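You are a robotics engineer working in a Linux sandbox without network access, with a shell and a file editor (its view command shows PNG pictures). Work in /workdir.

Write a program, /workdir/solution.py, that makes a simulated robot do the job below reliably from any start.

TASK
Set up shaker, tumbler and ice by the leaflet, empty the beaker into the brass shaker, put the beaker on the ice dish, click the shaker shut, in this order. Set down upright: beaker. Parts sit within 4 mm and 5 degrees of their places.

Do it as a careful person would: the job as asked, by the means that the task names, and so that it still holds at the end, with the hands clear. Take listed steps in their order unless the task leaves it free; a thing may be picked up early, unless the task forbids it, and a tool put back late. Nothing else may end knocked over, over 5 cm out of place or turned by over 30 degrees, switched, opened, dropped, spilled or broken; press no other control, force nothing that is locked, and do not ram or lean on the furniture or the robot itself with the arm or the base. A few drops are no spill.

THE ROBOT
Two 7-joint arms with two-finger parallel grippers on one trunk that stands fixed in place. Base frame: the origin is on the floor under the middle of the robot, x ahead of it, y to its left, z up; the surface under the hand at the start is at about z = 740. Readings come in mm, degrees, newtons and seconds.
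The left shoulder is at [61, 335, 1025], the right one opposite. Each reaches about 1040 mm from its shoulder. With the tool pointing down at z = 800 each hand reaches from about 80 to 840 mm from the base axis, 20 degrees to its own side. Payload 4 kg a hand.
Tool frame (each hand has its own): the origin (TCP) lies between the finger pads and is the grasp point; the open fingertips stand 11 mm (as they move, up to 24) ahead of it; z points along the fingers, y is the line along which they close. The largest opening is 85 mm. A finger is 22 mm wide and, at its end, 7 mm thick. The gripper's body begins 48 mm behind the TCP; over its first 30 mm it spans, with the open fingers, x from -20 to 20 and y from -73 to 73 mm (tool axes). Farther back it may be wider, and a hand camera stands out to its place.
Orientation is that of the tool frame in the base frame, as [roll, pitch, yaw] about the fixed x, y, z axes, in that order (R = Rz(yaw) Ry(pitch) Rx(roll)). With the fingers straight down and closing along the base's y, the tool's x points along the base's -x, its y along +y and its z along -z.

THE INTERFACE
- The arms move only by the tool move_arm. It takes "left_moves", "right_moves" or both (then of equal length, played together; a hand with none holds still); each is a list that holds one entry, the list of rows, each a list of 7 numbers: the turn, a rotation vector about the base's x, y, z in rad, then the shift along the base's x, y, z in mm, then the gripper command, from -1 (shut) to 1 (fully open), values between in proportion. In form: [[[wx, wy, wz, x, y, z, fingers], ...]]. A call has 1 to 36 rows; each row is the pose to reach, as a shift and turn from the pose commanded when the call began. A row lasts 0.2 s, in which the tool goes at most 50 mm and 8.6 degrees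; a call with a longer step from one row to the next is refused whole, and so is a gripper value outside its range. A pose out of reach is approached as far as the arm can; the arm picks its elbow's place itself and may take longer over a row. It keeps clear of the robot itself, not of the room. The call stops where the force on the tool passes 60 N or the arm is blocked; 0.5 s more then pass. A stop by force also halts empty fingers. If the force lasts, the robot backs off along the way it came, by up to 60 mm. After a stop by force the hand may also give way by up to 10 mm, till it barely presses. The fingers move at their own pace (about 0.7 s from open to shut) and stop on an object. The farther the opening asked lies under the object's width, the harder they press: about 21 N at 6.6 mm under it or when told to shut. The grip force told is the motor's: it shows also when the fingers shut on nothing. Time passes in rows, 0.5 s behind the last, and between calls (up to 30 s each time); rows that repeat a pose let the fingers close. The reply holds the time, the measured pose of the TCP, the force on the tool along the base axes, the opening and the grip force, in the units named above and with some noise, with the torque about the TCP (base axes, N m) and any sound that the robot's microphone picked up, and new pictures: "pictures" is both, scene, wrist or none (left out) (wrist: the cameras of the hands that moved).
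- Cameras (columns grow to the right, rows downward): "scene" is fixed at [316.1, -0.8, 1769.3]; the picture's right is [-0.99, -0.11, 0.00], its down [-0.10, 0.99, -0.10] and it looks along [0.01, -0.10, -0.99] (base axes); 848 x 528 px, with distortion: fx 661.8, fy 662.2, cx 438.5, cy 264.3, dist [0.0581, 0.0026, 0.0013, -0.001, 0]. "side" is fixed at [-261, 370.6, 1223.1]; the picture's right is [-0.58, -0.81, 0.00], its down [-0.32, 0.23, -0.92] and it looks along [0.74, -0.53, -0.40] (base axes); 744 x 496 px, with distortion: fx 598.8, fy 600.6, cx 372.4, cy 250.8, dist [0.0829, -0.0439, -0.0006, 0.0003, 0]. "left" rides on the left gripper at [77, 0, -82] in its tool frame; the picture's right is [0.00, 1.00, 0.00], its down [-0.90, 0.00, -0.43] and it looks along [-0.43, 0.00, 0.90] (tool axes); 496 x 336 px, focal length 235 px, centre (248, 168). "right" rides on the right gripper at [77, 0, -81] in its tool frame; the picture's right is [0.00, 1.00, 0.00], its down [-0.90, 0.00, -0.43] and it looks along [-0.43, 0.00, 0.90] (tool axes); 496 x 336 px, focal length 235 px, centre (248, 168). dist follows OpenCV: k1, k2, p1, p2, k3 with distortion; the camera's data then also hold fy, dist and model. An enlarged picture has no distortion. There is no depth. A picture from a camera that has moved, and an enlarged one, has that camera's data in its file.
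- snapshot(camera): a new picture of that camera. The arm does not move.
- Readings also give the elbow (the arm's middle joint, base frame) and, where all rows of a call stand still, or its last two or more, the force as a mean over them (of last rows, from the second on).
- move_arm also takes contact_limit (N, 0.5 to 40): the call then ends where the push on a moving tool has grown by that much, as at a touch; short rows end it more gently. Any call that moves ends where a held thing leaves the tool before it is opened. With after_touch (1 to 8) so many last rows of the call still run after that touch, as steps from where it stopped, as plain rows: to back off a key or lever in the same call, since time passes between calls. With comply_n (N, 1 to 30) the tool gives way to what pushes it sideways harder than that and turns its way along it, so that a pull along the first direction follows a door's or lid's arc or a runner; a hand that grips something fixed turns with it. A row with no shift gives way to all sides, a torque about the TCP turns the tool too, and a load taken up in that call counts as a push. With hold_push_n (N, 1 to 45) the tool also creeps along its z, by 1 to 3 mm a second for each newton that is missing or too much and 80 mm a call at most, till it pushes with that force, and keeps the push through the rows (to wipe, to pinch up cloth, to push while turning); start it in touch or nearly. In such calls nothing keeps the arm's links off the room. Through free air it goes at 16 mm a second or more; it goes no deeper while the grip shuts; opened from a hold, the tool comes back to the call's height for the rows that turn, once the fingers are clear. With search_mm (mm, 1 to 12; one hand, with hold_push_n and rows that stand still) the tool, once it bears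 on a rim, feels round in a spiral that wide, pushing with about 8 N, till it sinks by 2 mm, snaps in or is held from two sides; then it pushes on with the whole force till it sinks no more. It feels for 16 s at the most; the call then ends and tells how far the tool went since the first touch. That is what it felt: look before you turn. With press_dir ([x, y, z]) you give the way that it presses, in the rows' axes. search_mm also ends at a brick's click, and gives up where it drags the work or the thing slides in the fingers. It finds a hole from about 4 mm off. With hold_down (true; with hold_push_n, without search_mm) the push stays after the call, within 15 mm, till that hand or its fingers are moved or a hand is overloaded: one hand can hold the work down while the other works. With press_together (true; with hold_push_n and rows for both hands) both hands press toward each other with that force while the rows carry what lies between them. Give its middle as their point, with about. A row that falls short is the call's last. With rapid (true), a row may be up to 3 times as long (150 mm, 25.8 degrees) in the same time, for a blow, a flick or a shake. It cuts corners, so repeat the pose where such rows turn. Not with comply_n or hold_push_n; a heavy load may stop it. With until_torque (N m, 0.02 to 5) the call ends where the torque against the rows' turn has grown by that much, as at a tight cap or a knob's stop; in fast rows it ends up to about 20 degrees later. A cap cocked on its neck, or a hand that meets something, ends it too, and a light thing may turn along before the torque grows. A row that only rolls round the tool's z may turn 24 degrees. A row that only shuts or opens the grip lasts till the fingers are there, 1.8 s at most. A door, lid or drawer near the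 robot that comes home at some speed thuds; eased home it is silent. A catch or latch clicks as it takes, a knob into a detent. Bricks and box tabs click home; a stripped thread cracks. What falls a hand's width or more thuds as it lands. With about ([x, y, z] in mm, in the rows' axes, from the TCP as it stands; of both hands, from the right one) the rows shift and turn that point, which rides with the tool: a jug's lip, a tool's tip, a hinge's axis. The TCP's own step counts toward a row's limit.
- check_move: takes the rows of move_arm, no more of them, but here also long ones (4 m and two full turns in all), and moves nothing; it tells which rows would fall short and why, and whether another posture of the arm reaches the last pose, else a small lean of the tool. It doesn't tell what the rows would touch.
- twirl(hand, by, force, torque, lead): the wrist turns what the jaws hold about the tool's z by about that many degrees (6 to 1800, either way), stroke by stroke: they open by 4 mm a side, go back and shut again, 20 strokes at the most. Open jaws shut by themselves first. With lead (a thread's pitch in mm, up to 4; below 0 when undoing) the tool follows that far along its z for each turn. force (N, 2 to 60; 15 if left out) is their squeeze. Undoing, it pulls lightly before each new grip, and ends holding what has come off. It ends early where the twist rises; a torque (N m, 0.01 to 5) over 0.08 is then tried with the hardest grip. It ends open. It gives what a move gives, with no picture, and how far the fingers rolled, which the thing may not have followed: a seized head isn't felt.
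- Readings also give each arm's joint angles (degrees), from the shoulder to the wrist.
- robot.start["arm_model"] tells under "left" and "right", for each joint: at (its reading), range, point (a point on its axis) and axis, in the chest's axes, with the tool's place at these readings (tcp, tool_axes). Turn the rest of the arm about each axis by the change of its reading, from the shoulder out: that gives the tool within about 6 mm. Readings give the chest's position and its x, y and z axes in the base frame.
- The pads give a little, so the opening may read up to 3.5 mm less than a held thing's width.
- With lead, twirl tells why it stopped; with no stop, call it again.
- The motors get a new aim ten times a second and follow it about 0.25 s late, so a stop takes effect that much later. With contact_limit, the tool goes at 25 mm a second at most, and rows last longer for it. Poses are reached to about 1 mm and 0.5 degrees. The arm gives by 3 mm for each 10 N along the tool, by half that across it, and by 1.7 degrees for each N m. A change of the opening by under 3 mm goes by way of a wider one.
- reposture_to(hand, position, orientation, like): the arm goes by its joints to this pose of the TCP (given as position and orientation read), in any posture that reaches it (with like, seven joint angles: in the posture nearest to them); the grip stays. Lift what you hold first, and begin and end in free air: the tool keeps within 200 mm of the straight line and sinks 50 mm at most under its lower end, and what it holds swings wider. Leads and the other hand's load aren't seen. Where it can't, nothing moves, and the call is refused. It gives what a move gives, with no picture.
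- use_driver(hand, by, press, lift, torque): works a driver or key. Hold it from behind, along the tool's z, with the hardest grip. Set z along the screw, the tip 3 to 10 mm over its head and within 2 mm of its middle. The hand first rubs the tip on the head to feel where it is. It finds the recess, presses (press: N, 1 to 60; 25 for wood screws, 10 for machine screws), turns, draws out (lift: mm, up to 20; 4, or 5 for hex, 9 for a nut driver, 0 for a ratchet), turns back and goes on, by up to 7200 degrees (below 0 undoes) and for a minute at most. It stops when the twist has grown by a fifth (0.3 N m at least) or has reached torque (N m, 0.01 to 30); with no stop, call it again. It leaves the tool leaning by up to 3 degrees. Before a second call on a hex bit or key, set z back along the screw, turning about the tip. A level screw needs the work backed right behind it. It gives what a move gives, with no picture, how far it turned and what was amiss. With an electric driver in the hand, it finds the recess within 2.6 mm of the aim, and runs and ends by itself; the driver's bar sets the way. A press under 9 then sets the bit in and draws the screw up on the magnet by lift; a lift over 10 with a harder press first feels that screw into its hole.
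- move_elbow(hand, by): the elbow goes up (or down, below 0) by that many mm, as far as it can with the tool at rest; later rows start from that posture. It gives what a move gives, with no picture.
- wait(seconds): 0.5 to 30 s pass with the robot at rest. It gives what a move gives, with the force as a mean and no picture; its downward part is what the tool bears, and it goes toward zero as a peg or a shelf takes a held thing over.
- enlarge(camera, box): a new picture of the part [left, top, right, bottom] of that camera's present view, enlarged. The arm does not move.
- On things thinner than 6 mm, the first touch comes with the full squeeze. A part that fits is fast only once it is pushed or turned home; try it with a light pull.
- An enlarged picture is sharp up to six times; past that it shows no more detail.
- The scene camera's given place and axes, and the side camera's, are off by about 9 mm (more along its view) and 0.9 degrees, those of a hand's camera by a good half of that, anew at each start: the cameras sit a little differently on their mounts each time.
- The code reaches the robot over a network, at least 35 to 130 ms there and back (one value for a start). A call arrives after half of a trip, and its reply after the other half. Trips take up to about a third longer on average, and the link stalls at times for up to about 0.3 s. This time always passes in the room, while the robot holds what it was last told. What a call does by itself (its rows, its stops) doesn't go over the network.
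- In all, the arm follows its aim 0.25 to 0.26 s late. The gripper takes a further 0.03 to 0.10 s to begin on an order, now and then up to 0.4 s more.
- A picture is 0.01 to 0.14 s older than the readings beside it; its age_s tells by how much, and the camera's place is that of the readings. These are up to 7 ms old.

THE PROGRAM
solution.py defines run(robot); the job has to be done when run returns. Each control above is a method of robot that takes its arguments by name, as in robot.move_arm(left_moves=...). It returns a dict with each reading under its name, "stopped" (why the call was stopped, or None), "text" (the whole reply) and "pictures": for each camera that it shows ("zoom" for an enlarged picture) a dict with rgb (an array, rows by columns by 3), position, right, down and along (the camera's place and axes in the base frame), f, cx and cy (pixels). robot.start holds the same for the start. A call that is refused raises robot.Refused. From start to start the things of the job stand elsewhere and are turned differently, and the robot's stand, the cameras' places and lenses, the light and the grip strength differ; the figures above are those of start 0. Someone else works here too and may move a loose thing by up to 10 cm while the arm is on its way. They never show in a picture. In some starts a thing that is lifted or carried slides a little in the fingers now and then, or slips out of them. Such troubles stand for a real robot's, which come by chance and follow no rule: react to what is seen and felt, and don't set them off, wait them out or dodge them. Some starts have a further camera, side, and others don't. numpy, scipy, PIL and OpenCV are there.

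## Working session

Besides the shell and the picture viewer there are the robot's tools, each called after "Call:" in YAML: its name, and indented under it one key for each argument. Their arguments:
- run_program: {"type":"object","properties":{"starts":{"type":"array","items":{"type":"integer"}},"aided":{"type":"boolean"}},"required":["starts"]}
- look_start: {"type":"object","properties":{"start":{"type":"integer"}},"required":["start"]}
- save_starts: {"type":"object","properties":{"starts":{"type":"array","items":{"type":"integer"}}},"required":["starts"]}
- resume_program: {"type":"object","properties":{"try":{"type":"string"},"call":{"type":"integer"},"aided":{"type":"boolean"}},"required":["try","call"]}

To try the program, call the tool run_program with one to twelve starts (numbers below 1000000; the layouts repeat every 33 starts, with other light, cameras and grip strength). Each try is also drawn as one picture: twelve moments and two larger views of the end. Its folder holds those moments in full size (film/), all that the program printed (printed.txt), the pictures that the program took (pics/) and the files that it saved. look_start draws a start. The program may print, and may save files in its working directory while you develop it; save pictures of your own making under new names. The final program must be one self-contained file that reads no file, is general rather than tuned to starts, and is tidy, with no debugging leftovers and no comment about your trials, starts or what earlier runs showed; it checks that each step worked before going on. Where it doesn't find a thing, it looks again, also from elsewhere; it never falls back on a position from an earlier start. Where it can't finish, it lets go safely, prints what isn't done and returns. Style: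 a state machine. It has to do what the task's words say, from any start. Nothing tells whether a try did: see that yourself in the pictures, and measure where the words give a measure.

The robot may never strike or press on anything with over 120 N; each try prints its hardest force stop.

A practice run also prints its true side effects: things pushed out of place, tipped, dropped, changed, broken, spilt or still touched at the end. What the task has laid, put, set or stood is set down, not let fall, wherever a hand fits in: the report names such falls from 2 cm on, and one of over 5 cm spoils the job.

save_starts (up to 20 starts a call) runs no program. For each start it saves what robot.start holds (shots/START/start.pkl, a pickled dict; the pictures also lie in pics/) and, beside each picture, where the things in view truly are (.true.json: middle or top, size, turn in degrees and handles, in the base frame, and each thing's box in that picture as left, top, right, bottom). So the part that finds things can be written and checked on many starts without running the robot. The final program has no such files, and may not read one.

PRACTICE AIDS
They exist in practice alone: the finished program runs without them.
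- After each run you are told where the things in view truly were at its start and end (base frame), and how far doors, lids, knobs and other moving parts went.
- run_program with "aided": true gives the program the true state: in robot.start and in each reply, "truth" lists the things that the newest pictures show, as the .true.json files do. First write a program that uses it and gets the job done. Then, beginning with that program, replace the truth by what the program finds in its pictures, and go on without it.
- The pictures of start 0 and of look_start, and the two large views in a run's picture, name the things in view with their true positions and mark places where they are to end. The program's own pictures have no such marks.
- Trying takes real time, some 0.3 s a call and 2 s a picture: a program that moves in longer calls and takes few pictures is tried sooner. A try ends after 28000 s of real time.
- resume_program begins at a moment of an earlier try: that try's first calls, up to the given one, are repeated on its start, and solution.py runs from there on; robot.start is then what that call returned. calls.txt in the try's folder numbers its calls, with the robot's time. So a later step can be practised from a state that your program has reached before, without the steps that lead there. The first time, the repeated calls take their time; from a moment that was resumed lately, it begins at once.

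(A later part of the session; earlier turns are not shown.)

```bash
cd /workdir && cat src/40_find.py src/50_plan.py
```

```text
# ---------------------------------------------------------------- finding things

GROUND = ("board", "stand", "dish")
LEVEL = [20, 20, 0.01, 0.01, 0.01, 15]


def blended(views, grid, z, feature):
    """A colour feature on the plane at height z, averaged over the views that show each place."""
    total, count = np.zeros(grid.size[::-1], np.float32), np.zeros(grid.size[::-1], np.float32)
    for view in views:
        image, valid = view.plan(grid, z)
        total += feature(image) * valid
        count += valid
    return np.where(count > 0, total / np.maximum(count, 1), total.sum() / max(count.sum(), 1)).astype(np.float32)


def match_pattern(field, grid, z, pattern, size, yaws, count):
    """The places and yaws where the field is most like pattern(x, y), which is 1, -1 or, to ignore, 0."""
    half = int(size / grid.step)
    offsets = np.dstack(np.meshgrid(*[np.arange(-half, half + 1) * grid.step] * 2))
    scores = []
    for yaw in yaws:
        kernel = pattern(offsets @ level(yaw)[:2], offsets @ level(yaw + 90)[:2]).astype(np.float32)
        kernel = np.where(kernel > 0, 1 / (kernel > 0).sum(), kernel / (kernel < 0).sum()).astype(np.float32)
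        scores.append(cv2.filter2D(field, -1, kernel))
    best = np.argmax(scores, 0)
    return [(score, Pose(grid.place(row, column, z), turn(UP, yaws[best[row, column]])))
            for score, row, column in peaks(np.max(scores, 0), count, int(30 / grid.step))]


def patch(x, y, half_x, half_y, border):
    return 2.0 * ((abs(x) < half_x) & (abs(y) < half_y)) - ((abs(x) < half_x + border) & (abs(y) < half_y + border))


def dish_pattern(x, y):
    return patch(x, y, 95, 39, 14)


def stand_pattern(x, y):
    wells = sum(np.hypot(x - at, y) < radius for at, radius in Stand.WELLS.values())
    return np.where(wells, -1, patch(x, y, 100, 50, 8))


def leaflet_pattern(x, y):
    return patch(x - 20, y, 20, 212, 30) * (x < 40)


def greyness(rgb):
    return -np.clip(warmth(rgb), 0.05, 0.35)


def paleness(rgb):
    return greyness(rgb) + np.clip(np.asarray(rgb, np.float32)[..., 2] / 700, 0, 0.2)


def guess_stand(view):
    """How well the view shows something like the stand, and its rough pose."""
    grid = Grid([100, -600], [950, 600], 4.0)
    field = blended([view], grid, TABLE + 30, lambda rgb: greyness(rgb) - rgb[..., 0] / np.float32(900))
    return match_pattern(field, grid, TABLE + 10, stand_pattern, 125, np.arange(0, 360, 10), 1)[0]


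class Space:
    """How well some views agree, at each place and height, on a level edge of each direction, and on brass."""

    DIRECTIONS = BRASS = 8

    def __init__(self, views, low, high, step, contrast):
        self.grid, self.pad = Grid(low, high, step), int(105 / step)
        self.heights = np.arange(low[2], high[2] + 2 * step, 2 * step)
        columns, rows = self.grid.size
        self.space = np.zeros((len(self.heights), self.BRASS + 1, rows + 2 * self.pad, columns + 2 * self.pad), np.float32)
        total = self.space[:, :, self.pad:-self.pad, self.pad:-self.pad]
        count = np.zeros((len(self.heights), 1, rows, columns), np.float32)
        wide, middle = Grid(np.array(low[:2]) - 40, np.array(high[:2]) + 40, step / 2), self.heights.mean()
        for view in views:
            maps, eye = self.maps(*view.plan(wide, middle), contrast), view.camera.p
            for k, z in enumerate(self.heights):
                scale = (eye[2] - middle) / (eye[2] - z)
                shift = (eye[:2] + scale * (self.grid.low - eye[:2]) - wide.low) / wide.step
                M = np.column_stack([2 * scale * np.eye(2), shift])
                for layer, source in zip([*total[k], count[k, 0]], maps):
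                    layer += cv2.warpAffine(source, M, self.grid.size, flags=cv2.INTER_LINEAR | cv2.WARP_INVERSE_MAP)
        total /= count + 0.6

    def maps(self, image, valid, contrast):
        slopes, maps = colour_slopes(image, 0.8), []
        valid = cv2.erode(valid.astype(np.uint8), np.ones((7, 7))).astype(np.float32)
        for a in np.arange(self.DIRECTIONS) * np.pi / self.DIRECTIONS:
            strength = np.maximum(edge_strength(slopes, np.float32(np.cos(a)), np.float32(np.sin(a))), 0)
            strength = cv2.dilate(strength / (strength + contrast), np.ones((3, 3)))
            maps.append(cv2.blur(strength, (3, 3)) - 0.7 * cv2.blur(strength, (21, 21)))
        return [a * valid for a in maps + [cv2.blur(brassiness(image), (5, 5))]] + [valid]

    def match(self, poses, count, line=None, inside=(), outside=()):
        """The best places for an edge line, or for brass with none around it, tried in each of the poses."""
        columns, rows = self.grid.size
        scores = np.zeros((len(poses), rows, columns), np.float32)
        for score, pose in zip(scores, poses):
            if line:
                points, tangents = pose(line[0]), line[1] @ pose.R.T
                across = np.arctan2(-tangents[:, 0], tangents[:, 1]) / np.pi * self.DIRECTIONS
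                channels = np.round(across).astype(int) % self.DIRECTIONS
            else:
                points = pose(np.vstack([inside, outside]))
                channels = np.full(len(points), self.BRASS)
            layers = np.abs(points[:, 2:] - self.heights).argmin(1)
            cells = self.pad + np.round(points[:, :2] / self.grid.step).astype(int)
            for k, (layer, channel, (x, y)) in enumerate(zip(layers, channels, cells)):
                add = np.add if line or k < len(inside) else np.subtract
                add(score, self.space[layer, channel, y:y + rows, x:x + columns], out=score)
        best = scores.argmax(0)
        return [poses[best[row, column]].shifted(self.grid.place(row, column, 0))
                for _, row, column in peaks(scores.max(0), count, int(14 / self.grid.step))]


def ground(points, others):
    """The height of the table, board, stand or dish under each point."""
    points = np.atleast_2d(points)
    return np.max([np.full(len(points), TABLE)] + [other.top(points) for other in others if other.kind in GROUND], 0)


def grounded(thing, others):
    """The thing's pose, raised or lowered till it rests on what is under it."""
    skin = thing.shape.skin()
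    points = thing.pose(skin - 3 * unit(skin * [1, 1, 0]))
    return thing.pose.shifted(UP * (ground(points, others) - points[:, 2]).max())


def tilted(tilt, azimuth):
    return turn(level(azimuth + 90), tilt)


def looks_right(thing, views):
    """From 0 to 1, how well the colours at the thing's pose suit its kind."""
    if thing.kind in ("cube", "stand", "beaker"):
        return 1.0
    if thing.kind in ("dish", "leaflet"):
        probes = oblong(84, 29, 8, 5)[0] if thing.kind == "dish" else stroke([5, -200, 10], [5, 200, 10])[0]
        grey, count = np.zeros((2, len(probes)))
        for view in views:
            shown, colours = view.colours(thing.pose(probes))
            grey[shown] += warmth(colours) < 0.25
            count += shown
        return float(np.interp(np.mean((grey + 0.05) / (count + 0.1)), [0.3, 0.9], [0, 1]))
    sides = [thing.pose(thing.shape.near_side(thing.pose.local(view.camera.p))) for view in views]
    colours = np.vstack([view.colours(side)[1] for view, side in zip(views, sides)])
    if len(colours) < 8:
        return 0.7
    brass = float(np.interp(brassiness(colours).mean(), [0.15, 0.45], [0, 1]))
    if thing.kind in ("strainer", "tumbler"):
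        return (1 - 0.7 * brass) * float(np.interp(np.median(redness(colours)), [0.1, 0.2], [1, 0]))
    return brass


def holds_drink(view, beaker):
    colours = view.colours(beaker.pose(np.vstack([circle(radius, 10, 12)[0] for radius in (6, 12, 18)])))[1]
    return len(colours) > 0 and np.median(redness(colours)) > 0.1


def clashes(thing, others):
    """Whether the thing would take up the room of another one."""
    for other in others:
        if other.kind == "board" or other.kind in GROUND and thing.kind not in ("dish", "leaflet"):
            continue
        a, b = sorted((thing, other), key=lambda one: one.shape.radius)
        if b.distance(a.centre) < (-5 if b.kind == "leaflet" else 0.75 * min(a.shape.radius, a.shape.height / 2)):
            return True
    return False


def opaque(things):
    return [thing for thing in things if not thing.shape.clear and thing.kind not in GROUND]


def fit_resting(kind, guess, views, reach, others):
    """Fits a thing that rests on something; where it stands about level, it is taken to stand level."""
    shape, hiding = SHAPES[kind], opaque(others)
    freedom = {"leaflet": LEVEL, "dish": [20, 20, 6, 5, 5, 10], "cube": [10, 10, 3, 12, 12, 15]}.get(kind)
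    pose, score = fit_pose(shape, guess, views, reach, hiding, freedom)
    if reach > 10:
        pose, score = fit_pose(shape, pose, views, 6, hiding, freedom)
    thing = Thing(kind, pose, score)
    if kind != "leaflet":
        if pose.tilt < 6:
            flat = pose.turned(swing(pose.axis, UP), thing.centre)
            flat, flat_score = fit_pose(shape, flat.at_height(ground(flat.p, others)[0]), views, 3, hiding, LEVEL)
            if flat_score > 0.85 * score:
                thing = Thing(kind, flat, max(score, flat_score))
        thing.score *= np.interp(thing.pose.gap(grounded(thing, others))[0], [7, 14], [1, 0.3])
    thing.score *= looks_right(thing, views)
    return thing


class Search:
    """Looks for things in some views of one part of the table."""

    TILTS = {"shaker": (11,), "tumbler": (9, 16), "beaker": (), "strainer": (7, 13), "lid": (9,), "cap": (16,)}

    def __init__(self, views, middle, half):
        self.views, self.low, self.high = views, middle[:2] - half, middle[:2] + half
        self.spaces = {}

    def space(self, fine):
        if fine not in self.spaces:
            bottom, top, step, contrast = (33, 57, 1.4, 0.02) if fine else (8, 132, 2.4, 0.05)
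            self.spaces[fine] = Space(self.views, [*self.low, TABLE + bottom], [*self.high, TABLE + top], step, contrast)
        return self.spaces[fine]

    def pale(self, z, pattern, size, yaws, count):
        grid = Grid(self.low, self.high, 4.0)
        field = blended(self.views, grid, TABLE + z, paleness)
        return [pose for _, pose in match_pattern(field, grid, TABLE + z, pattern, size, yaws, count)]

    def guesses(self, kind, others):
        """Rough poses, each with how far it may be off."""
        shape = SHAPES[kind]
        if kind == "dish":
            found = self.pale(14, dish_pattern, 125, np.arange(0, 180, 6), 4)
            return [(pose.at_height(TABLE + z), 7) for pose in found for z in (0, 10)]
        if kind == "leaflet":
            return [(pose, 16) for pose in self.pale(0, leaflet_pattern, 255, np.arange(-36, 37, 3), 4)]
        if kind == "cube":
            top = joined([stroke(*np.array([[17.7, -14, 36.2], [17.7, 14, 36.2]]) @ turn(UP, a), 3.5) for a in range(0, 360, 90)])
            poses = [Pose(UP * (TABLE + z), turn(UP, yaw)) for z in (0, 10, 14, 18) for yaw in np.arange(0, 90, 7.5)]
            return [(grounded(Thing(kind, pose), others), 4) for pose in self.space(True).match(poses, 10, top)]
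        poses = [Pose(UP * TABLE), Pose(UP * (TABLE + 10))]
        poses += [Pose(UP * (TABLE + 6), tilted(tilt, a)) for tilt in self.TILTS[kind] for a in range(0, 360, 45)]
        rings = joined([circle(*ring, 28) for ring in shape.rings + ([(44, 8)] if kind == "lid" else [])])
        found = [(pose, 5) for pose in self.space(False).match(poses, 6, rings)]
        return found + ([(pose, 14) for pose in self.fallen_shakers()] if kind == "shaker" else [])

    def fallen_shakers(self):
        shape, found = SHAPES["shaker"], []
        inside = [(0, y, z) for y in (-28, -14, 14, 28) for z in range(8, 118, 17)]
        outside = [(0, y, z) for y in (-52, 52) for z in range(8, 118, 17)]
        outside += [(0, y, z) for y in (-25, 0, 25) for z in (-30, -16, 140)]
        for tilt, height in ((87, 37), (55, 59)):
            turns = [tilted(tilt, a) for a in range(0, 360, 12)]
            poses = [Pose(UP * (TABLE + height) - R @ shape.middle, R) for R in turns]
            for pose in self.space(False).match(poses, 2, inside=inside, outside=outside):
                found += [pose, pose.turned(turn(UP, 180), pose(shape.middle))]
        return found

    def find(self, kind, others):
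        """The things of this kind that may be there, the likeliest first."""
        guesses = [guess for guess in self.guesses(kind, others) if not clashes(Thing(kind, guess[0]), others)]
        fitted = [fit_resting(kind, guess, self.views, reach, others) for guess, reach in guesses]
        found = []
        for thing in sorted(fitted, key=lambda thing: -thing.score):
            if not clashes(thing, others + found):
                found.append(thing)
        return found


# ---------------------------------------------------------------- planning

class Hold:
    """How a kind of thing is held: the opening on approach, the width held, and the grips.

    A grip is the hand's lean from above towards the side, the TCP's height over the thing's foot,
    how far the TCP stays short of the thing's axis, and what that grip costs.
    """

    def __init__(self, opening, width, yaws, grips):
        self.opening, self.width, self.yaws = opening, width, np.arange(0, 360, yaws)
        self.grips = [(Pose(UP * height, tool_axes(0, lean)) @ Pose(-short * UP), cost)
                      for lean, height, short, cost in grips]


HOLDS = {
    "shaker": Hold(85, 76, 15, [(70, 62, 4, 0), (80, 60, 0, 0.7), (60, 76, 7, 1)]),
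    "tumbler": Hold(85, 65, 15, [(0, 47, 0, 0), (20, 50, 0, 1), (-12, 48, 0, 1), (40, 48, 0, 2.5)]),
    "cube": Hold(52, 37, 90, [(0, 47, 0, 0)]),
    "dish": Hold(85, 78, 180, [(0, 16.5, 0, 0), (25, 19, 0, 1), (-15, 18, 0, 1)]),
    "beaker": Hold(85, 56, 15, [(65, 62, 0, 0), (78, 64, 0, 0.7), (52, 68, 0, 1)]),
    "strainer": Hold(36, 16, 15, [(0, 35, 0, 0), (18, 22, 15, 1.5), (-15, 22, 15, 1.5)]),
    "lid": Hold(62, 40, 15, [(0, 62, 0, 0), (18, 50, 14, 1.5), (-15, 50, 14, 1.5)]),
    "cap": Hold(66, 46.5, 15, [(0, 27, 0, 0), (0, 32, 0, 1), (18, 16, 14, 1.5), (-15, 16, 14, 1.5)]),
}
STAND_OFF = 70.0


def about_z(yaw):
    return Pose(R=turn(UP, yaw))


def backed_off(tool, distance=STAND_OFF):
    return tool @ Pose(-distance * UP)


class Body:
    """The hand at some opening, with the thing it holds, whose pose is in the tool frame."""

    FAR = 70.0

    def __init__(self, opening, held=None):
        self.centres, self.radii = hand_body(opening)
        if held:
            skin = held.pose(held.shape.skin())
            self.centres, self.radii = np.vstack([self.centres, skin]), np.append(self.radii, np.zeros(len(skin)))

    def gaps(self, poses, things):
        """For each pose the gap to the table and to each of the things."""
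        points = np.array([pose(self.centres) for pose in poses])
        gaps = [(points[..., 2] - self.radii).min(1) - TABLE]
        for thing in things:
            near = np.linalg.norm(points - thing.centre, axis=-1) - self.radii < thing.size + self.FAR
            distance = np.full(near.shape, np.inf)
            distance[near] = thing.distance(points[near])
            gaps.append((distance - self.radii).min(1))
        return np.minimum(np.transpose(gaps), self.FAR)

    def crowding(self, poses, things):
        """For each pose a cost that grows as the hand gets nearer to things, and is endless where it touches."""
        gaps = self.gaps(poses, things)
        return np.where(gaps.min(1) < 1, np.inf, (40 / (np.maximum(gaps, 0) + 2) ** 1.5).sum(1))


def strain(arm, poses, postures, margins):
    """A cost for postures near a joint's end, wound up, or reaching over to the other side."""
    wrists = np.array([backed_off(pose, 310).p for pose in poses])
    wound = (((postures - Kinematics.EASY) / [250, 150, 120, 150, 120, 150, 130]) ** 2).sum(1)
    across = np.maximum(0, -arm.sign * wrists[:, 1]) / 120
    return np.where(margins < 4, np.inf, (np.maximum(0, 28 - margins) / 10) ** 2 + wound + across)


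def effort(arm, poses):
    return strain(arm, poses, *arm.kinematics.easy_postures(poses))


def heading_of(tool):
    return azimuth_of(tool.R[:, 1]) - 90


def crossing(start, end, count, long_way=False):
    """Poses on the line from start to end, turning about the vertical the short or the long way round."""
    spin = wrap(heading_of(end) - heading_of(start))
    spin -= np.copysign(360, spin) * long_way
    unspun = Pose(end.p, turn(UP, -spin) @ end.R)
    between = [(part, start.towards(unspun, part)) for part in np.linspace(0, 1, count)]
    return [Pose(pose.p, turn(UP, spin * part) @ pose.R) for part, pose in between]


def raised(pose, height):
    return pose.at_height(max(height, pose.p[2]))


def route(body, start, end, things, long_way):
    """The lowest way from start to end that goes up, over and down and keeps well clear of the things."""
    count = int(max(start.gap(end)[0] / 20, 30 if long_way else start.gap(end)[1] / 10)) + 2
    for height in np.arange(min(start.p[2], end.p[2]), 1160, 20):
        ends = raised(start, height), raised(end, height)
        if body.gaps(crossing(*ends, count, long_way), things).min() > 22:
            return crossing(*ends, 9, long_way) + [end]
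    return None


def pouring_way(shaker, held, yaw, direction, lift):
    """Tool poses that tip the held beaker in a direction while its lip stays over the shaker's mouth."""
    ahead, beaker = level(direction), held.shape
    mouth = shaker.pose(UP * shaker.shape.height)
    way = []
    for tip in POUR_TIPS:
        t = np.radians(max(tip, 1))
        over = np.clip((9 + LIP_INSET * np.cos(t)) / np.sin(t), 12, beaker.height + 25) + lift
        lip = mouth + (LIP_INSET - shaker.shape.radius) * ahead + over * UP
        upright = Pose(lip - beaker.radius * ahead - beaker.height * UP, turn(UP, yaw))
        way.append(upright.turned(tilted(tip, direction), lip) @ held.pose.inverse())
    return way


POUR_TIPS = (0, 14, 27, 38, 48, 60, 75, 90, 103, 115)
LIP_INSET = 25.0


class Scene:
    """The things on the table, by name, where they were last seen."""

    def __init__(self):
        self.things, self.beaker_full = {}, True

    def __getitem__(self, name):
        return self.things[name]

    def others(self, *names):
        return [thing for name, thing in self.things.items() if name not in names]

    def rests_level(self, name, pose):
        """Whether the thing, set down level at this pose, would stay so."""
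        others, foot = self.others(name), self[name].shape.skin() * [1, 1, 0]
        return (ground(pose(circle(16, 0)[0]), others) > ground(pose(foot), others).max() - 1).all()

    def free_place(self, name, near, within, room):
        """The nearest level place on the board or the table that leaves that much room round the thing."""
        stand, skin = self["stand"].pose, self[name].shape.skin()
        loose = self.others(name, "board")
        shifts = [np.array([x, y, 0.0]) for x in range(-within, within + 1, 6) for y in range(-within, within + 1, 6)]
        for shift in sorted((a for a in shifts if np.linalg.norm(a) <= within), key=np.linalg.norm):
            pose = Pose(near.p + shift, turn(UP, near.yaw))
            pose = pose.at_height(ground(pose.p, [self["board"]])[0])
            on_table = (np.abs(stand.local(pose.p)[:2]) < (420, 160)).all()
            if on_table and self.rests_level(name, pose) and all(a.distance(pose(skin)).min() > room for a in loose):
                return pose
        return None
```

```bash
cd /workdir && cat src/60_hand.py
```

```text
# ---------------------------------------------------------------- a hand with its camera

class Hand:
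    """Moves clear of the scene's things, looks at them, and plans how to take them and set them down."""

    def __init__(self, link, side, scene):
        self.arm, self.scene = Arm(link, side), scene
        self.mount = Pose()
        self.first_view = self.view(link.robot.start["pictures"][side], 7)
        self.camera = self.arm.pose.inverse() @ self.first_view.told
        self.held, self.parked, self.tangled = None, False, False

    # moving

    @property
    def body(self):
        return Body(HOLDS[self.held.kind].width if self.held else self.arm.opening, self.held)

    def move(self, *way, **options):
        """Moves; gives whether a touch that was asked for ended the move. Any other stop is trouble."""
        stopped = self.arm.move(*way, **options)
        if self.held and self.arm.width < HOLDS[self.held.kind].width - 9:
            raise Trouble(f"the {self.held.kind} slipped out of the fingers")
        if stopped and not ("contact_limit" in options and "force" in stopped):
            self.tangled = True
            raise Trouble(stopped)
        return bool(stopped)

    def way_to(self, goal):
        """A clear way that the arm can follow and that leaves it in a good posture, or None."""
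        kinematics, things = self.arm.kinematics, self.scene.others()
        easy = kinematics.easy_postures([goal])[0][0]
        for long_way in (False, True):
            way = route(self.body, self.arm.aim, goal, things, long_way)
            if way:
                postures, margins = kinematics.follow(self.arm.joints, [way])
                if margins[0] > 2 and np.abs(postures[0] - easy).max() < 75 and self.arm.reaches(way):
                    return way
        return None

    def aloft(self, pose):
        """A pose with the same orientation, high above the things and well within reach."""
        pose = raised(pose, TABLE + 310)
        pose.p[0] = min(pose.p[0], self.scene["stand"].pose.p[0] + 20)
        out = (backed_off(pose, 310).p - self.arm.kinematics.shoulder) * [1, 1, 0]
        return pose.shifted(unit(out) * np.clip(np.linalg.norm(out), 290, 600) - out)

    def untangle(self, goal):
        """Goes by the joints, high above the things, into the posture that suits the goal."""
        here, there = self.aloft(self.arm.aim), self.aloft(goal)
        self.arm.move(raised(self.arm.aim, TABLE + 220), here)
        if self.arm.pose.p[2] < TABLE + 260:
            self.arm.move(raised(self.arm.aim, TABLE + 310))
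        if not self.arm.reposture(there, self.arm.kinematics.easy_postures([there])[0][0]):
            raise Trouble("the arm finds no way there")
        self.tangled = False

    def travel(self, goal):
        """Goes to a pose over the things; a full beaker is kept upright and carried gently."""
        full = self.held is not None and self.held.kind == "beaker" and self.scene.beaker_full
        way = None if self.tangled and not full else self.way_to(goal)
        if way is None and not full:
            self.untangle(goal)
            way = route(self.body, self.arm.aim, goal, self.scene.others(), False)
        if way is None:
            raise Trouble("there is no clear way")
        self.parked = False
        self.move(*way, **({"speed": 110, "spin": 25} if full else {}), gently=self.held is not None, rest=1)

    def park(self):
        if not self.parked:
            self.travel(Pose([160, 560 * self.arm.sign, TABLE + 340], tool_axes(45 * self.arm.sign)))
            self.parked = True

    # looking

    def view(self, picture, margin=2.5):
        view = View(picture, self.mount)
        view.hidden = finger_mask(view, self.arm.pose, self.arm.width, margin)
        return view

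    def enlarged(self, left, top, width, height):
        box = [int(left), int(top), int(left + width), int(top + height)]
        return self.arm.link.call("enlarge", camera=self.arm.side, box=box)["pictures"]["zoom"]

    def wide_picture(self):
        """All that the camera sees, put together from four enlarged quarters."""
        height, width = np.array(self.first_view.rgb.shape[:2]) // 2
        tiles = [[self.enlarged(x, y, width, height) for x in (0, width)] for y in (0, height)]
        return dict(tiles[0][0], rgb=np.vstack([np.hstack([tile["rgb"] for tile in row]) for row in tiles]))

    def close_view(self, point, radius):
        """An enlarged view of the ball round a point."""
        lens, full = self.first_view, np.array(self.first_view.rgb.shape[1::-1], float)
        seen = (self.arm.pose @ self.camera @ self.mount).local(point)
        depth = max(seen[2], 40)
        size = full * np.clip(2 * lens.f * radius / depth / full[1], 0.2, 1)
        corner = np.clip(lens.centre + lens.f * seen[:2] / depth - size / 2, 0, full - size)
        return self.view(self.enlarged(*corner, *size))

    def look_from(self, target, heading, lean, distance):
        """Brings the camera as near to that viewpoint as is comfortable."""
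        choices = []
        for more_lean, farther, turned in product((0, -8, 8, 16, -16, 28), (0, -40, 40, 90), (0, -25, 25, -60, 60)):
            R = tool_axes(heading + turned, lean + more_lean)
            eye = target - (distance + farther) * R @ unit([-0.2, 0, 1])
            choices.append((abs(more_lean) / 8 + abs(farther) / 64 + abs(turned) / 24, Pose(eye - R @ self.camera.p, R)))
        costs, poses = zip(*choices)
        tight = self.body.gaps(poses, self.scene.others()).min(1) < 25
        costs = np.array(costs) + np.where(tight, np.inf, 0.5 * effort(self.arm, poses))
        if not np.isfinite(costs.min()):
            raise Trouble("there is no place to look from")
        self.travel(poses[int(costs.argmin())])

    def look_round(self, target, viewpoints, radius=None):
        """Views of a place from (heading, lean, distance), with headings counted from the arm's own way out."""
        views = []
        for heading, lean, distance in viewpoints:
            self.look_from(target, self.arm.outward(target) + heading * self.arm.sign, lean, distance)
            views.append(self.close_view(target, radius) if radius else self.view(self.wide_picture(), 7))
        return views

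    def calibrate(self, views, rough):
        """Sets the camera's mount right by views of the stand; gives the stand's pose."""
        fits = []
        for pose in (rough, rough @ about_z(180)):
            self.mount.p, self.mount.R = np.zeros(3), np.eye(3)
            fits.append((*fit_mount(SHAPES["stand"], pose, views), self.mount.p, self.mount.R))
        pose, score, self.mount.p, self.mount.R = max(fits, key=lambda fit: fit[1])
        if score < 0.4:
            raise Trouble("the stand is not seen well")
        return pose

    def recognise(self, thing, others):
        """The thing as seen from here, if it is still about where it was."""
        views = [self.close_view(thing.centre, min(thing.size, 100) + 14)]
        pose, score = fit_pose(thing.shape, thing.pose, views, 5, opaque(others), LEVEL)
        seen = Thing(thing.kind, pose, score)
        self.last = seen
        return seen if score * looks_right(seen, views) > 0.28 else None

    def look_at_held(self):
        """Measures how the thing sits in the fingers; gives the view, whose camera is in the tool frame."""
        held = self.held
        view = self.close_view(self.arm.pose(held.centre), held.size + 8)
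        view.told = self.arm.pose.inverse() @ view.told
        fits = [fit_pose(held.shape, held.pose, [view], reach, freedom=[4, 0.3, 4, 0.5, 5, 0.5]) for reach in (3, 12)]
        pose, score = fits[int(fits[1][1] > fits[0][1] + 0.05)]
        if score > 0.25:
            self.held = Thing(held.kind, pose, score)
        return view

    # planning

    def rate(self, poses, hold, things, lift):
        """The cost of opening or closing the hand at each pose, and of coming and going there."""
        wide, shut = Body(hold.opening), Body(hold.width)
        costs = wide.crowding(poses, things) + shut.crowding(poses, things)
        for distance in (0.4 * STAND_OFF, STAND_OFF):
            costs += wide.crowding([backed_off(pose, distance) for pose in poses], things) / 2
        for stage in (poses, [backed_off(pose) for pose in poses], [pose.shifted(lift * UP) for pose in poses]):
            free = np.flatnonzero(np.isfinite(costs))
            if len(free):
                costs[free] += effort(self.arm, [stage[k] for k in free]) / 3
        return costs

    def ways_to_take(self, name, target):
        """Grips for the thing, in its own frame, with what each costs, setting it down at the target included."""
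        thing, ways = self.scene[name], []
        hold = HOLDS[thing.kind]
        for grip, cost in hold.grips:
            grips = [about_z(yaw) @ grip for yaw in hold.yaws]
            picks = [thing.pose @ grip for grip in grips]
            places = [target.tool(grip.inverse(), hold.width) for grip in grips]
            taking = self.rate(picks, hold, self.scene.others(name), 100)
            setting = self.rate(places, hold, self.scene.others(name, *target.entered), target.lift)
            for pick, grip, first in zip(picks, grips, taking):
                turns = np.array([pick.gap(place)[1] for place in places]) / 120
                ways.append((cost + first + (setting + turns).min(), grip))
        return [way for way in ways if np.isfinite(way[0])]

    def yaw_to_set_down(self, target):
        """How the held thing is best turned about its axis when it is set down at the target."""
        hold = HOLDS[self.held.kind]
        places = [target.tool(self.held.pose @ about_z(yaw), hold.width) for yaw in hold.yaws]
        costs = self.rate(places, hold, self.scene.others(*target.entered), target.lift)
        costs += np.array([self.arm.aim.gap(place)[1] for place in places]) / 120
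        if not np.isfinite(costs.min()):
            raise Trouble(f"there is no room to set the {self.held.kind} down")
        return hold.yaws[int(costs.argmin())]

    def way_to_pour(self):
        """The easiest way to pour the held beaker into the shaker, as the arguments of pouring_way."""
        held, shaker, kinematics = self.held, self.scene["shaker"], self.arm.kinematics
        own = heading_of(held.pose.inverse())
        choices = [(heading - own, heading + aside, lift)
                   for heading, aside, lift in product(range(0, 360, 20), (0, -45, 45, -90, 90), (0, 14, 28))]
        ways = [pouring_way(shaker, held, *choice) for choice in choices]
        costs = np.array([lift / 10 + self.arm.aim.gap(way[0])[1] / 90 for (_, _, lift), way in zip(choices, ways)])
        start = raised(self.arm.aim, ways[0][0].p[2])
        postures, margins = kinematics.follow(self.arm.joints, [crossing(start, way[0], 4) + way for way in ways])
        costs += strain(self.arm, [way[-1] for way in ways], postures, margins)
        bare = Body(HOLDS["beaker"].width)
        for k in np.flatnonzero(np.isfinite(costs)):
            gap = bare.gaps(ways[k], self.scene.others()).min()
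            gap = min(gap, self.body.gaps(ways[k], self.scene.others("shaker")).min())
            costs[k] += 40 / gap if gap > 8 else np.inf
        for k in np.argsort(costs)[:12]:
            if np.isfinite(costs[k]) and self.arm.reaches(crossing(start, ways[k][0], 4) + ways[k]):
                return choices[k]
        raise Trouble("there is no way to pour from this grip")


class Target:
    """Where a thing is to be set down, and from how high above it is let down.

    A cube is let go where the fingertips get no deeper into the vessel, at the height deepest.
    """

    def __init__(self, pose, lift=35.0, deepest=-np.inf, entered=()):
        self.pose, self.lift, self.deepest, self.entered = pose, lift, deepest, entered

    def tool(self, held, width):
        """The tool's pose at letting go of a thing that has the pose held in the tool frame."""
        return raised(self.pose @ held.inverse(), self.deepest + fingertip(width))
```

```bash
cd /workdir && cat src/70_job.py; cat dev/hook.py dev/lib.py
```

```text
# ---------------------------------------------------------------- the job

class Step:
    """Putting a thing of some kind on or in a base; the seat is where its foot belongs in the base's frame.

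    It is let down from lift above. The fingertips go at most depth below a vessel's rim,
    and a part that clicks home is pushed with up to that force.
    """

    def __init__(self, words, kind, base, seat, lift=35.0, depth=None, push=0.0):
        self.words, self.kind, self.base, self.seat = words, kind, base, Pose(seat)
        self.lift, self.depth, self.push = lift, depth, push


STEPS = (
    Step("the shaker in the large well", "shaker", "stand", [Stand.WELLS["shaker"][0], 0, Stand.FLOOR]),
    Step("the tumbler in the small well", "tumbler", "stand", [Stand.WELLS["tumbler"][0], 0, Stand.FLOOR]),
    Step("the first cube in the shaker", "cube", "shaker", [0, 0, 3.5], lift=80, depth=35),
    Step("the second cube in the shaker", "cube", "shaker", [0, 0, 40.5], lift=80, depth=35),
    Step("the third cube in the tumbler", "cube", "tumbler", [0, 0, 8], lift=45, depth=0),
    Step("the ice dish lying level", "dish", "board", [0, 0, 0], lift=25),
    Step("the beaker emptied into the shaker and stood on the dish", "beaker", "dish", [0, 0, Dish.FLOOR], lift=30),
    Step("the strainer in the shaker", "strainer", "shaker", [0, 0, 110.5]),
    Step("the lid clicked on", "lid", "shaker", [0, 0, 109], lift=48, push=19),
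    Step("the cap clicked on", "cap", "lid", [0, 0, 40], lift=38, push=13),
)
CUBES = ("cube 1", "cube 2", "cube 3")
NAMES = ("leaflet", "dish", "shaker", "beaker", "lid", "strainer", "tumbler", "cap") + CUBES
SURE = {"leaflet": 0.15}
TRIES = 7

# Viewpoints are (heading, lean, distance). Those over the table come after a place,
# given from the stand and out to the hand's own side.
OVER_THE_TABLE = (((20, 310), 80, 15, 390), ((-50, 220), 0, 0, 390), ((100, 260), 0, 25, 400))
OVER_IT_AGAIN = (((-90, 340), 30, 10, 340), ((130, 340), 60, 25, 340), ((130, 110), -20, 25, 340), ((-90, 110), -40, 20, 340))
ROUND_THE_STAND = ((-80, 42, 300), (0, 32, 300), (80, 15, 300))
ROUND_A_PLACE = ((70, -5, 300), (0, 35, 300), (-70, 30, 300))
FROM_ABOVE = ((0, 11.3, 240),)
FROM_TWO_SIDES = ((40, 32, 230), (-50, 32, 230))


def kind_of(name):
    return name.split()[0]


class Job:
    """The state machine: each state is a method that returns the next state."""

    def __init__(self, robot):
        self.link, self.scene = Link(robot), Scene()
        self.left, self.right = (Hand(self.link, side, self.scene) for side in HANDS)
        self.hand = self.right
        self.steps, self.placed = list(STEPS), {}
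        self.views, self.region, self.last_seen = [], None, None
        self.tries = self.looks = self.clicks = 0
        self.name = self.grip = self.target = self.yaw = self.origin = None
        self.setting_aside = False

    def run(self):
        state = self.survey
        while state:
            try:
                state = state()
            except (Trouble, self.link.robot.Refused) as trouble:
                print(f"Trouble at '{state.__name__}': {trouble}")
                self.tries += 1
                state = self.recover if self.tries < TRIES else self.give_up

    @property
    def step(self):
        return self.steps[0]

    def use(self, hand):
        """Makes it the working hand, with the other one out of its way."""
        (self.right if hand is self.left else self.left).park()
        self.hand = hand
        return hand

    def nearer_hand(self, point):
        return self.use(self.left if point[1] > self.scene["stand"].pose.p[1] else self.right)

    # finding the things

    def set_stand(self, pose):
        """The board lies under the stand; till all things are found, room is left for them round it."""
        self.scene.things.update(stand=Thing("stand", pose), board=Thing("board", pose.at_height(TABLE)))
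        self.scene.things["unseen"] = Thing("unseen", pose.at_height(TABLE))

    def over_the_table(self, hand, viewpoints):
        pictures, middle = [], self.scene["stand"].pose.p
        for (ahead, out), heading, lean, distance in viewpoints:
            hand.look_from(middle + [ahead, out * hand.arm.sign, 10], heading * hand.arm.sign, lean, distance)
            pictures.append(hand.view(hand.wide_picture(), 7))
        return pictures

    def survey(self):
        """Looks over the table with each hand, and sets each hand's camera right by the stand."""
        known, self.views = self.views + [self.left.first_view, self.right.first_view], []
        self.set_stand(max(map(guess_stand, known), key=lambda guess: guess[0])[1])
        self.scene.things["leaflet"] = Thing("leaflet", Pose(self.scene["board"].pose.p + [200, 0, 0]))
        for hand in (self.right, self.left):
            self.use(hand)
            views = self.over_the_table(hand, OVER_THE_TABLE)
            views += hand.look_round(self.scene["stand"].centre, ROUND_THE_STAND)
            self.views += views
            self.set_stand(hand.calibrate(views, self.scene["stand"].pose))
        del self.scene.things["leaflet"]
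        self.region = (self.scene["stand"].pose.p + [50, 0, 0], np.array([290, 480]))
        return self.take_stock

    def take_stock(self):
        """Finds in the newest views whatever is missing."""
        things, search = self.scene.things, Search(self.views, *self.region)
        things.pop("unseen", None)
        missing = [name for name in NAMES if name not in things]
        for name in (name for name in missing if name not in CUBES):
            self.accept([name], search.find(name, self.scene.others()))
        cubes = [name for name in missing if name in CUBES]
        if cubes and len(cubes) == 3 and "dish" in things and self.looks == 0:
            search = Search(self.views, things["dish"].centre, 200)
        if cubes:
            self.accept(cubes, search.find("cube", self.scene.others()))
        if any(name not in things for name in NAMES):
            return self.look_again
        self.looks, self.last_seen = 0, None
        return self.examine_ice if len(cubes) == 3 else self.choose

    def accept(self, names, found):
        for name, thing in zip(names, found):
            if thing.score > SURE.get(name, 0.36) * (1 - 0.1 * self.looks):
                self.scene.things[name] = thing

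    def look_again(self):
        """Takes new views: first round the place where a lost thing was, then over the whole table."""
        self.looks += 1
        if self.looks > 3:
            print("Not found:", ", ".join(name for name in NAMES if name not in self.scene.things))
            return self.give_up
        self.set_stand(self.scene["stand"].pose)
        if self.last_seen is not None:
            place, self.last_seen = np.append(self.last_seen[:2], TABLE + 30), None
            self.views, self.region = self.nearer_hand(place).look_round(place, ROUND_A_PLACE), (place, 190)
            return self.take_stock
        viewpoints = OVER_IT_AGAIN if self.looks < 3 else OVER_THE_TABLE
        for hand in (self.hand, self.right if self.hand is self.left else self.left):
            self.views = self.views[-9:] + self.over_the_table(self.use(hand), viewpoints)
        self.region = (self.scene["stand"].pose.p + [50, 0, 0], np.array([290, 540]))
        return self.take_stock

    def examine_ice(self):
        """The clear cubes get a closer look."""
        centres = np.array([self.scene[name].centre for name in CUBES])
        middle = centres.mean(0)
        radius = np.linalg.norm(centres - middle, axis=1).max() + 30
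        views = self.nearer_hand(middle).look_round(middle, ROUND_A_PLACE, radius) + self.views
        for name in CUBES:
            self.scene.things[name] = fit_resting("cube", self.scene[name].pose, views, 7, self.scene.others(name))
        return self.choose

    def lose(self, name, near):
        self.scene.things.pop(name, None)
        self.last_seen = near
        return self.look_again

    # one step: choose, approach, grasp, (pour,) carry, let down, (push home,) release, check

    def target_for(self, step):
        """Where the step's thing is to go; None where it may stay as it is."""
        base = self.scene[step.base]
        if step.kind == "dish":
            dish = self.scene["dish"].pose
            if dish.tilt < 3 and self.scene.rests_level("dish", dish):
                return None
            place = self.scene.free_place("dish", dish, 42, 4)
            return place and Target(place, step.lift)
        if step.depth is None:
            return Target(base.pose @ step.seat, step.lift)
        inside = [name for name in self.placed if name in CUBES]
        return Target(base.pose @ step.seat, step.lift, base.pose.p[2] + base.shape.height - step.depth, [step.base] + inside)

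    def choose(self):
        """Chooses the next thing, the hand and the grip."""
        if not self.steps:
            return self.finish
        self.target, self.setting_aside = self.target_for(self.step), False
        if self.target is None:
            return self.next_step
        names = [name for name in NAMES if kind_of(name) == self.step.kind and name not in self.placed]
        ways = [(cost + 0.5 * (hand is not self.hand), name, hand, grip) for name in names
                for hand in (self.left, self.right) for cost, grip in hand.ways_to_take(name, self.target)]
        if not ways:
            self.name = names[0]
            raise Trouble(f"there is no room to take the {self.step.kind}")
        variety = np.random.default_rng(self.tries).uniform(0, 1.5 * max(0, self.tries - 1), len(ways))
        _, self.name, hand, self.grip = ways[int(np.argmin([way[0] for way in ways] + variety))]
        self.use(hand)
        return self.approach

    def approach(self):
        """Goes over the thing and makes sure that it is still there."""
        hand, thing = self.hand, self.scene[self.name]
        hand.arm.opening = HOLDS[thing.kind].opening
        hand.travel(backed_off(thing.pose @ self.grip))
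        seen = hand.recognise(thing, self.scene.others(self.name))
        if seen is None:
            print(f"The {self.name} is not where it was.")
            self.tries += 0.5
            return self.lose(self.name, thing.centre) if self.tries < TRIES else self.give_up
        self.scene.things[self.name] = seen
        return self.choose if seen.pose.gap(thing.pose)[0] > 4 else self.grasp

    def grasp(self):
        hand, arm, thing = self.hand, self.hand.arm, self.scene[self.name]
        pick = arm.allowing_for_sag(thing.pose @ self.grip)
        hand.move(backed_off(pick, STAND_OFF - 12), speed=60)
        if hand.move(pick, contact_limit=3) and arm.pose.gap(pick)[0] > 3:
            raise Trouble(f"the hand met something on the way to the {self.name}")
        arm.set_fingers(0)
        if abs(arm.width - HOLDS[thing.kind].width) > 5:
            raise Trouble(f"the fingers do not hold the {self.name} as they should")
        self.origin = self.scene.things.pop(self.name).pose
        hand.held = Thing(thing.kind, self.grip.inverse())
        hand.move(arm.aim.shifted(25 * UP), speed=50)
        return self.pour if thing.kind == "beaker" and self.scene.beaker_full else self.carry

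    def pour(self):
        hand, shaker = self.hand, self.scene["shaker"]
        hand.look_at_held()
        choice = hand.way_to_pour()
        hand.travel(pouring_way(shaker, hand.held, *choice)[0])
        hand.look_at_held()
        way = pouring_way(shaker, hand.held, *choice)
        try:
            hand.move(*way[:4], speed=80, spin=15, gently=True)
            hand.move(*way[4:], speed=50, spin=7, rest=10)
        finally:
            reached = int(np.argmin([hand.arm.pose.gap(pose)[1] for pose in way]))
            hand.move(*way[reached::-1], speed=120, spin=25, gently=True)
        if holds_drink(hand.look_at_held(), hand.held):
            raise Trouble("there is still drink in the beaker")
        self.scene.beaker_full = False
        return self.carry

    def setting_pose(self):
        held = self.hand.held
        return self.target.tool(held.pose @ about_z(self.yaw), HOLDS[held.kind].width)

    def carry(self):
        """Brings the thing over its target and measures how it sits in the fingers by now."""
        self.yaw = self.hand.yaw_to_set_down(self.target)
        self.hand.travel(self.setting_pose().shifted(self.target.lift * UP))
        self.hand.look_at_held()
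        if self.target.entered and angle_between(self.setting_pose().axis, -UP) > 5:
            raise Trouble("the cube sits askew in the fingers")
        return self.let_down

    def let_down(self):
        hand, arm, target = self.hand, self.hand.arm, self.target
        self.clicks = self.link.clicks
        hand.move(arm.allowing_for_sag(self.setting_pose()).shifted(target.lift * UP), speed=60, spin=20, rest=1)
        down = arm.allowing_for_sag(self.setting_pose())
        if not hand.move(down.shifted(12 * UP), contact_limit=3):
            hand.move(down.shifted((0 if target.entered else -8) * UP), speed=10, contact_limit=3)
        if arm.pose.p[2] - self.setting_pose().p[2] > 5:
            raise Trouble(f"the {self.name} caught on something above its place")
        if self.step.push and not self.setting_aside and self.link.clicks == self.clicks:
            hand.move(arm.aim.shifted(-11 * UP), speed=5, contact_limit=self.step.push)
            hand.move(arm.pose)
        return self.release

    def release(self):
        hand, arm, target = self.hand, self.hand.arm, self.target
        kind, hand.held = hand.held.kind, None
        self.scene.things[self.name] = Thing(kind, target.pose)
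        arm.set_fingers(HOLDS[kind].width + 5 if target.entered else HOLDS[kind].opening)
        hand.move(backed_off(arm.aim), speed=70, rest=1)
        if self.setting_aside:
            return self.lose(self.name, target.pose.p)
        return self.push_home if self.step.push and self.link.clicks == self.clicks else self.check

    def push_home(self):
        """Presses on the part's top with the fingertips."""
        hand, arm, thing = self.hand, self.hand.arm, self.scene[self.name]
        arm.set_fingers(32 if thing.kind == "lid" else 12)
        top = Pose(thing.pose.p + (thing.shape.height + fingertip(arm.opening)) * UP, tool_axes(heading_of(arm.aim)))
        hand.move(top.shifted(15 * UP), speed=60)
        hand.move(top.shifted(-16 * UP), speed=6, contact_limit=32)
        hand.move(top.shifted(50 * UP), speed=70)
        if self.link.clicks == self.clicks:
            raise Trouble(f"the {self.name} did not click")
        return self.check

    def check(self):
        """Looks whether the thing is at its place."""
        hand, target, thing = self.hand, self.target, self.scene[self.name]
        hand.arm.opening = FULL_OPENING
        views = hand.look_round(thing.centre, FROM_ABOVE if target.entered else FROM_TWO_SIDES, thing.size + 10)
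        hiding = opaque(self.scene.others(self.name, self.step.base, *self.placed))
        flat, score = fit_pose(thing.shape, target.pose, views, 5, hiding, LEVEL)
        free, _ = fit_pose(thing.shape, flat, views, 3, hiding)
        self.report = (flat, score, free, _)
        if not target.entered:
            self.scene.things[self.name] = Thing(thing.kind, Pose(flat.p, target.pose.R))
            if score < 0.25 or flat.gap(target.pose)[0] > 4.5 or free.tilt > 5:
                raise Trouble(f"the {self.name} is not at its place")
        self.placed[self.name] = self.step
        return self.next_step

    def next_step(self):
        print("Done:", self.steps.pop(0).words)
        self.tries = 0
        return self.choose

    # when something went wrong, and the end

    def recover(self):
        hand, arm = self.hand, self.hand.arm
        if self.region is None:
            return self.survey
        if hand.held and arm.width > HOLDS[hand.held.kind].width - 9:
            hand.move(arm.aim.shifted(40 * UP), speed=60)
            return self.carry if self.tries < 2 and not self.target.entered and hand.held.kind != "beaker" else self.set_aside
        near = arm.pose.p if hand.held else self.scene[self.name].centre if self.name in self.scene.things else None
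        hand.held = None
        if self.name and arm.opening < 1:
            arm.set_fingers(HOLDS[kind_of(self.name)].opening)
        if arm.pose.p[2] < TABLE + 150:
            hand.move(backed_off(arm.aim), speed=70)
        return self.look_again if near is None else self.lose(self.name, near)

    def set_aside(self):
        """Heads for a free, level place, to take the thing anew from there."""
        self.scene.things[self.name] = Thing(self.hand.held.kind, self.origin)
        place = self.scene.free_place(self.name, self.origin, 150, 30)
        del self.scene.things[self.name]
        self.target, self.setting_aside = Target(place or self.origin), True
        return self.carry

    def give_up(self):
        """Sets down what is held, wherever that can be done, and lets go."""
        hand = self.hand
        for attempt in (self.put_back, lambda: hand.move(hand.arm.aim.shifted(-250 * UP), contact_limit=4)):
            try:
                if hand.held:
                    attempt()
            except (Trouble, self.link.robot.Refused) as trouble:
                print(f"Trouble at setting down: {trouble}")
        if hand.held:
            hand.held = None
            hand.arm.set_fingers(FULL_OPENING)
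            hand.arm.move(backed_off(hand.arm.aim), speed=70)
        return self.finish

    def put_back(self):
        for state in (self.set_aside, self.carry, self.let_down, self.release):
            state()

    def finish(self):
        for hand in (self.hand, self.left, self.right):
            try:
                hand.park()
            except (Trouble, self.link.robot.Refused):
                hand.arm.move(raised(hand.arm.aim, TABLE + 320))
        print("Not done: " + "; ".join(step.words for step in self.steps) if self.steps else "The job is done.")


def run(robot):
    Job(robot).run()


# ======== dev hook
import pickle, time, traceback
np.set_printoptions(precision=1, suppress=True, linewidth=200)
_KIND={'brass shaker':'shaker','low tumbler':'tumbler','big ice cube':'cube','beaker':'beaker','ice dish':'dish','strainer insert':'strainer','domed shaker lid':'lid','shaker cap':'cap','slate stand':'stand','leaflet':'leaflet','shaker board':'board'}
_LOG=[]; _OUT=[]; _J=[None]; _TRUTH=[]
def _say(*a): _OUT.append(' '.join(str(x) for x in a))
class _Rec:
    def __init__(s,robot): s._r=robot; s.start=robot.start; s.Refused=robot.Refused
    def __getattr__(s,name):
        def f(**k):
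            try: rep=getattr(s._r,name)(**k)
            except s.Refused as e:
                _LOG.append((name,k,str(e))); _say('   REFUSED',name,e); raise
            _LOG.append((name,k,{**rep,'pictures':{c:{a:b for a,b in p.items() if a!='rgb'} for c,p in (rep.get('pictures') or {}).items()}}))
            if rep.get('truth'): _TRUTH[:]=rep['truth']
            h=[l for l in rep.get('text','').splitlines() if 'heard' in l]
            st=rep.get('stopped')
            if name=='reposture_to': _say('   reposture',k['hand'])
            if name=='check_move' and 'every row is in reach' not in rep['text']: _say('   check:',rep['text'][:150].replace('\n',' '))
            if h or st:
                side='left' if 'left_moves' in k else 'right'
                _say(f'   #{len(_LOG)}',(st or '')[:150].replace('the force on the tool changed by as much as was asked; the commanded pose now lies on the row','TOUCH')[:90],h,np.array(rep[side+'_position']),np.array(rep[side+'_wrist_force']),rep[side+'_grip_width'])
            return rep
        return f
def _err(kind,pose):
    c=pose(SHAPES[kind].middle); T=[t for t in _TRUTH if _KIND.get(t['name'])==kind]
    if not T: return f'{c} t{pose.tilt:.0f}'
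    t=min(T,key=lambda t:np.linalg.norm(c-t['centre']))
    return f"err{c-t['centre']} t{pose.tilt:.0f}/{t['tilt']}"+(f" y{wrap(pose.yaw-t['yaw'],90):.0f}" if kind=='cube' else '')
def _wrap(cls,name,after):
    old=getattr(cls,name)
    def new(self,*a,**k):
        if cls is Job: _J[0]=self
        before=getattr(self,'held',None); r=None
        try:
            r=old(self,*a,**k); return r
        finally:
            try: after(self,r,before,*a)
            except Exception as e: _say('hook',name,repr(e))
    new.__name__=name; setattr(cls,name,new)
def _t(j): return f"[{j.link.reply.get('clock',0):.0f}s #{len(_LOG)}]"
def _stock(j,r,b):
    _say(_t(j),'stock',' | '.join(f'{n} {t.score:.2f} {t.centre.round()} t{t.pose.tilt:.0f}' for n,t in j.scene.things.items() if n not in j.placed and n not in('board','unseen')))
_wrap(Job,'take_stock',_stock)
_wrap(Job,'examine_ice',lambda j,r,b:_say(_t(j),'ice',[(round(float(j.scene[n].score),2),_err('cube',j.scene[n].pose)) for n in CUBES]))
def _choose(j,r,b):
    if r==j.approach:
        p=j.scene[j.name].pose@j.grip; _say(_t(j),'choose',j.name,j.hand.arm.side,'grip',j.grip.p,f'head {heading_of(p):.0f} lean {angle_between(p.axis,-UP):.0f}')
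_wrap(Job,'choose',_choose)
_wrap(Hand,'calibrate',lambda h,r,b,*a:_say('calib',h.arm.side,h.mount.p,np.degrees(rotvec(h.mount.R)),r and r.p,r and round(r.yaw,2)))
_wrap(Hand,'recognise',lambda h,r,b,t,o:_say(f'  #{len(_LOG)} hover',bool(r),f'{h.last.score:.2f}','moved',h.last.pose.p-t.pose.p,_err(t.kind,h.last.pose)))
_wrap(Hand,'look_at_held',lambda h,r,b:_say(f'  #{len(_LOG)} held {h.held.score:.2f} w{h.arm.width}','prior',_err(b.kind,h.arm.pose@b.pose),'fit',_err(b.kind,h.arm.pose@h.held.pose)))
_wrap(Hand,'way_to_pour',lambda h,r,b:_say('  pour',r))
_wrap(Job,'let_down',lambda j,r,b:_say(f'  #{len(_LOG)} down',j.hand.arm.pose.p-j.setting_pose().p,f'head {heading_of(j.hand.arm.pose):.0f}'))
def _check(j,r,b):
    flat,s,free,s2=j.report; k=kind_of(j.name)
    _say(_t(j),f' check {s:.2f} off',flat.p-j.target.pose.p,_err(k,flat),f'free {s2:.2f}',_err(k,free))
_wrap(Job,'check',_check)
_print=print
def print(*a): _say(*a)
def run(robot):
    t0=time.time()
    try: Job(_Rec(robot)).run()
    except Exception: _say(traceback.format_exc())
    open('log.txt','w').write('\n'.join(_OUT)+'\n')
    pickle.dump({'start':{k:v for k,v in robot.start.items()},'log':_LOG},open('log.pkl','wb'))
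    _print('\n'.join(l[:160] for l in _OUT if l.startswith(('Trouble','Not','The','Traceback')))[-600:], f'real {time.time()-t0:.0f}')
import pickle,glob,time,sys,os
for _f in sorted(glob.glob('/workdir/src/*.py')): exec(compile(open(_f).read(),_f,'exec'))
np.set_printoptions(precision=2,suppress=True,linewidth=170)
def load(path):
    d=pickle.load(open(path,'rb'))
    for p in d['pics']: p['rgb']=cv2.imdecode(p['png'],1)[:,:,::-1].copy()
    return d
def draw(view,shape,pose,im=None,col=(0,255,0),sc=1):
    if im is None: im=cv2.resize(view.rgb[:,:,::-1],None,fx=sc,fy=sc,interpolation=cv2.INTER_CUBIC)
    P,T=shape.outline(pose.local(view.camera.p))
    for u in view.project(pose(P))[0]:
        u=(u+.5)*sc-.5
        if abs(u).max()<5000: cv2.circle(im,tuple(int(a) for a in np.round(u*16)),12,col,-1,cv2.LINE_AA,4)
    return im
def mont(ims,n,out='v/a.png'):
    H=max(i.shape[0] for i in ims);W=max(i.shape[1] for i in ims)
    ims=[cv2.copyMakeBorder(i,0,H-i.shape[0],0,W-i.shape[1],0) for i in ims]
    while len(ims)%n: ims.append(ims[0]*0)
    cv2.imwrite(out,np.vstack([np.hstack(ims[i:i+n]) for i in range(0,len(ims),n)]))

def stitch(tiles):
    p=dict(tiles[0]); p['rgb']=np.hstack([np.vstack([tiles[0]['rgb'],tiles[1]['rgb']]),np.vstack([tiles[2]['rgb'],tiles[3]['rgb']])]); return p
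KIND={'brass shaker':'shaker','low tumbler':'tumbler','big ice cube':'cube','beaker':'beaker','ice dish':'dish','strainer insert':'strainer','domed shaker lid':'lid','shaker cap':'cap','slate stand':'stand','leaflet':'leaflet','shaker board':'board'}
def prepare(s):
    d=load(f'data/s{s}.pkl'); st=Pose(*d['stand0']) if 'stand0' in d else Pose([518,-70,770],turn(UP,90)); st=st.at_height(750)
    views=[];ice=[]
    for side in HANDS:
        m=Pose();V=[];raw=[]
        for i in range(6):
            p=stitch([p for p in d['pics'] if p['tag']==f'tile{i}' and p.get('side')==side]); v=View(p,m); v.hidden=finger_mask(v,Pose(*p['tool']),p['width'],7); V.append(v); raw.append(p)
        st,sc=fit_mount(SHAPES['stand'],st,V)
        for v,p in zip(V,raw): v.hidden=finger_mask(v,Pose(*p['tool']),p['width'],2.5)
        views+=V
        for p in d['pics']:
            if p.get('side')==side and p['tag'][:-1]=='ice':
                v=View(p,m); v.hidden=finger_mask(v,Pose(*p['tool']),p['width'],2.5); ice.append(v)
    T={}
    for t in d['truth']:
        if not any(np.linalg.norm(np.array(t['centre'])-u['centre'])<5 for u in T.get(KIND[t['name']],[])): T.setdefault(KIND[t['name']],[]).append(t)
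    return st,views,ice,T
def crop(v,things,r,size=240):
    u,z=v.project(things[0].centre); h=v.f*r/z
    if not v.shows(u): return None
    sc=size/(2*h); M=np.array([[sc,0,size/2-sc*u[0]],[0,sc,size/2-sc*u[1]]]); im=cv2.warpAffine(v.rgb[:,:,::-1],M,(size,size),flags=cv2.INTER_CUBIC)
    for t in things:
      P,_=t.shape.outline(t.pose.local(v.camera.p)); U=v.project(t.pose(P))[0]
      for w in U[v.shows(U)]: cv2.circle(im,tuple(int(a) for a in np.round((M@[*w,1])*16)),10,(0,255,0),-1,cv2.LINE_AA,4)
    return im
```

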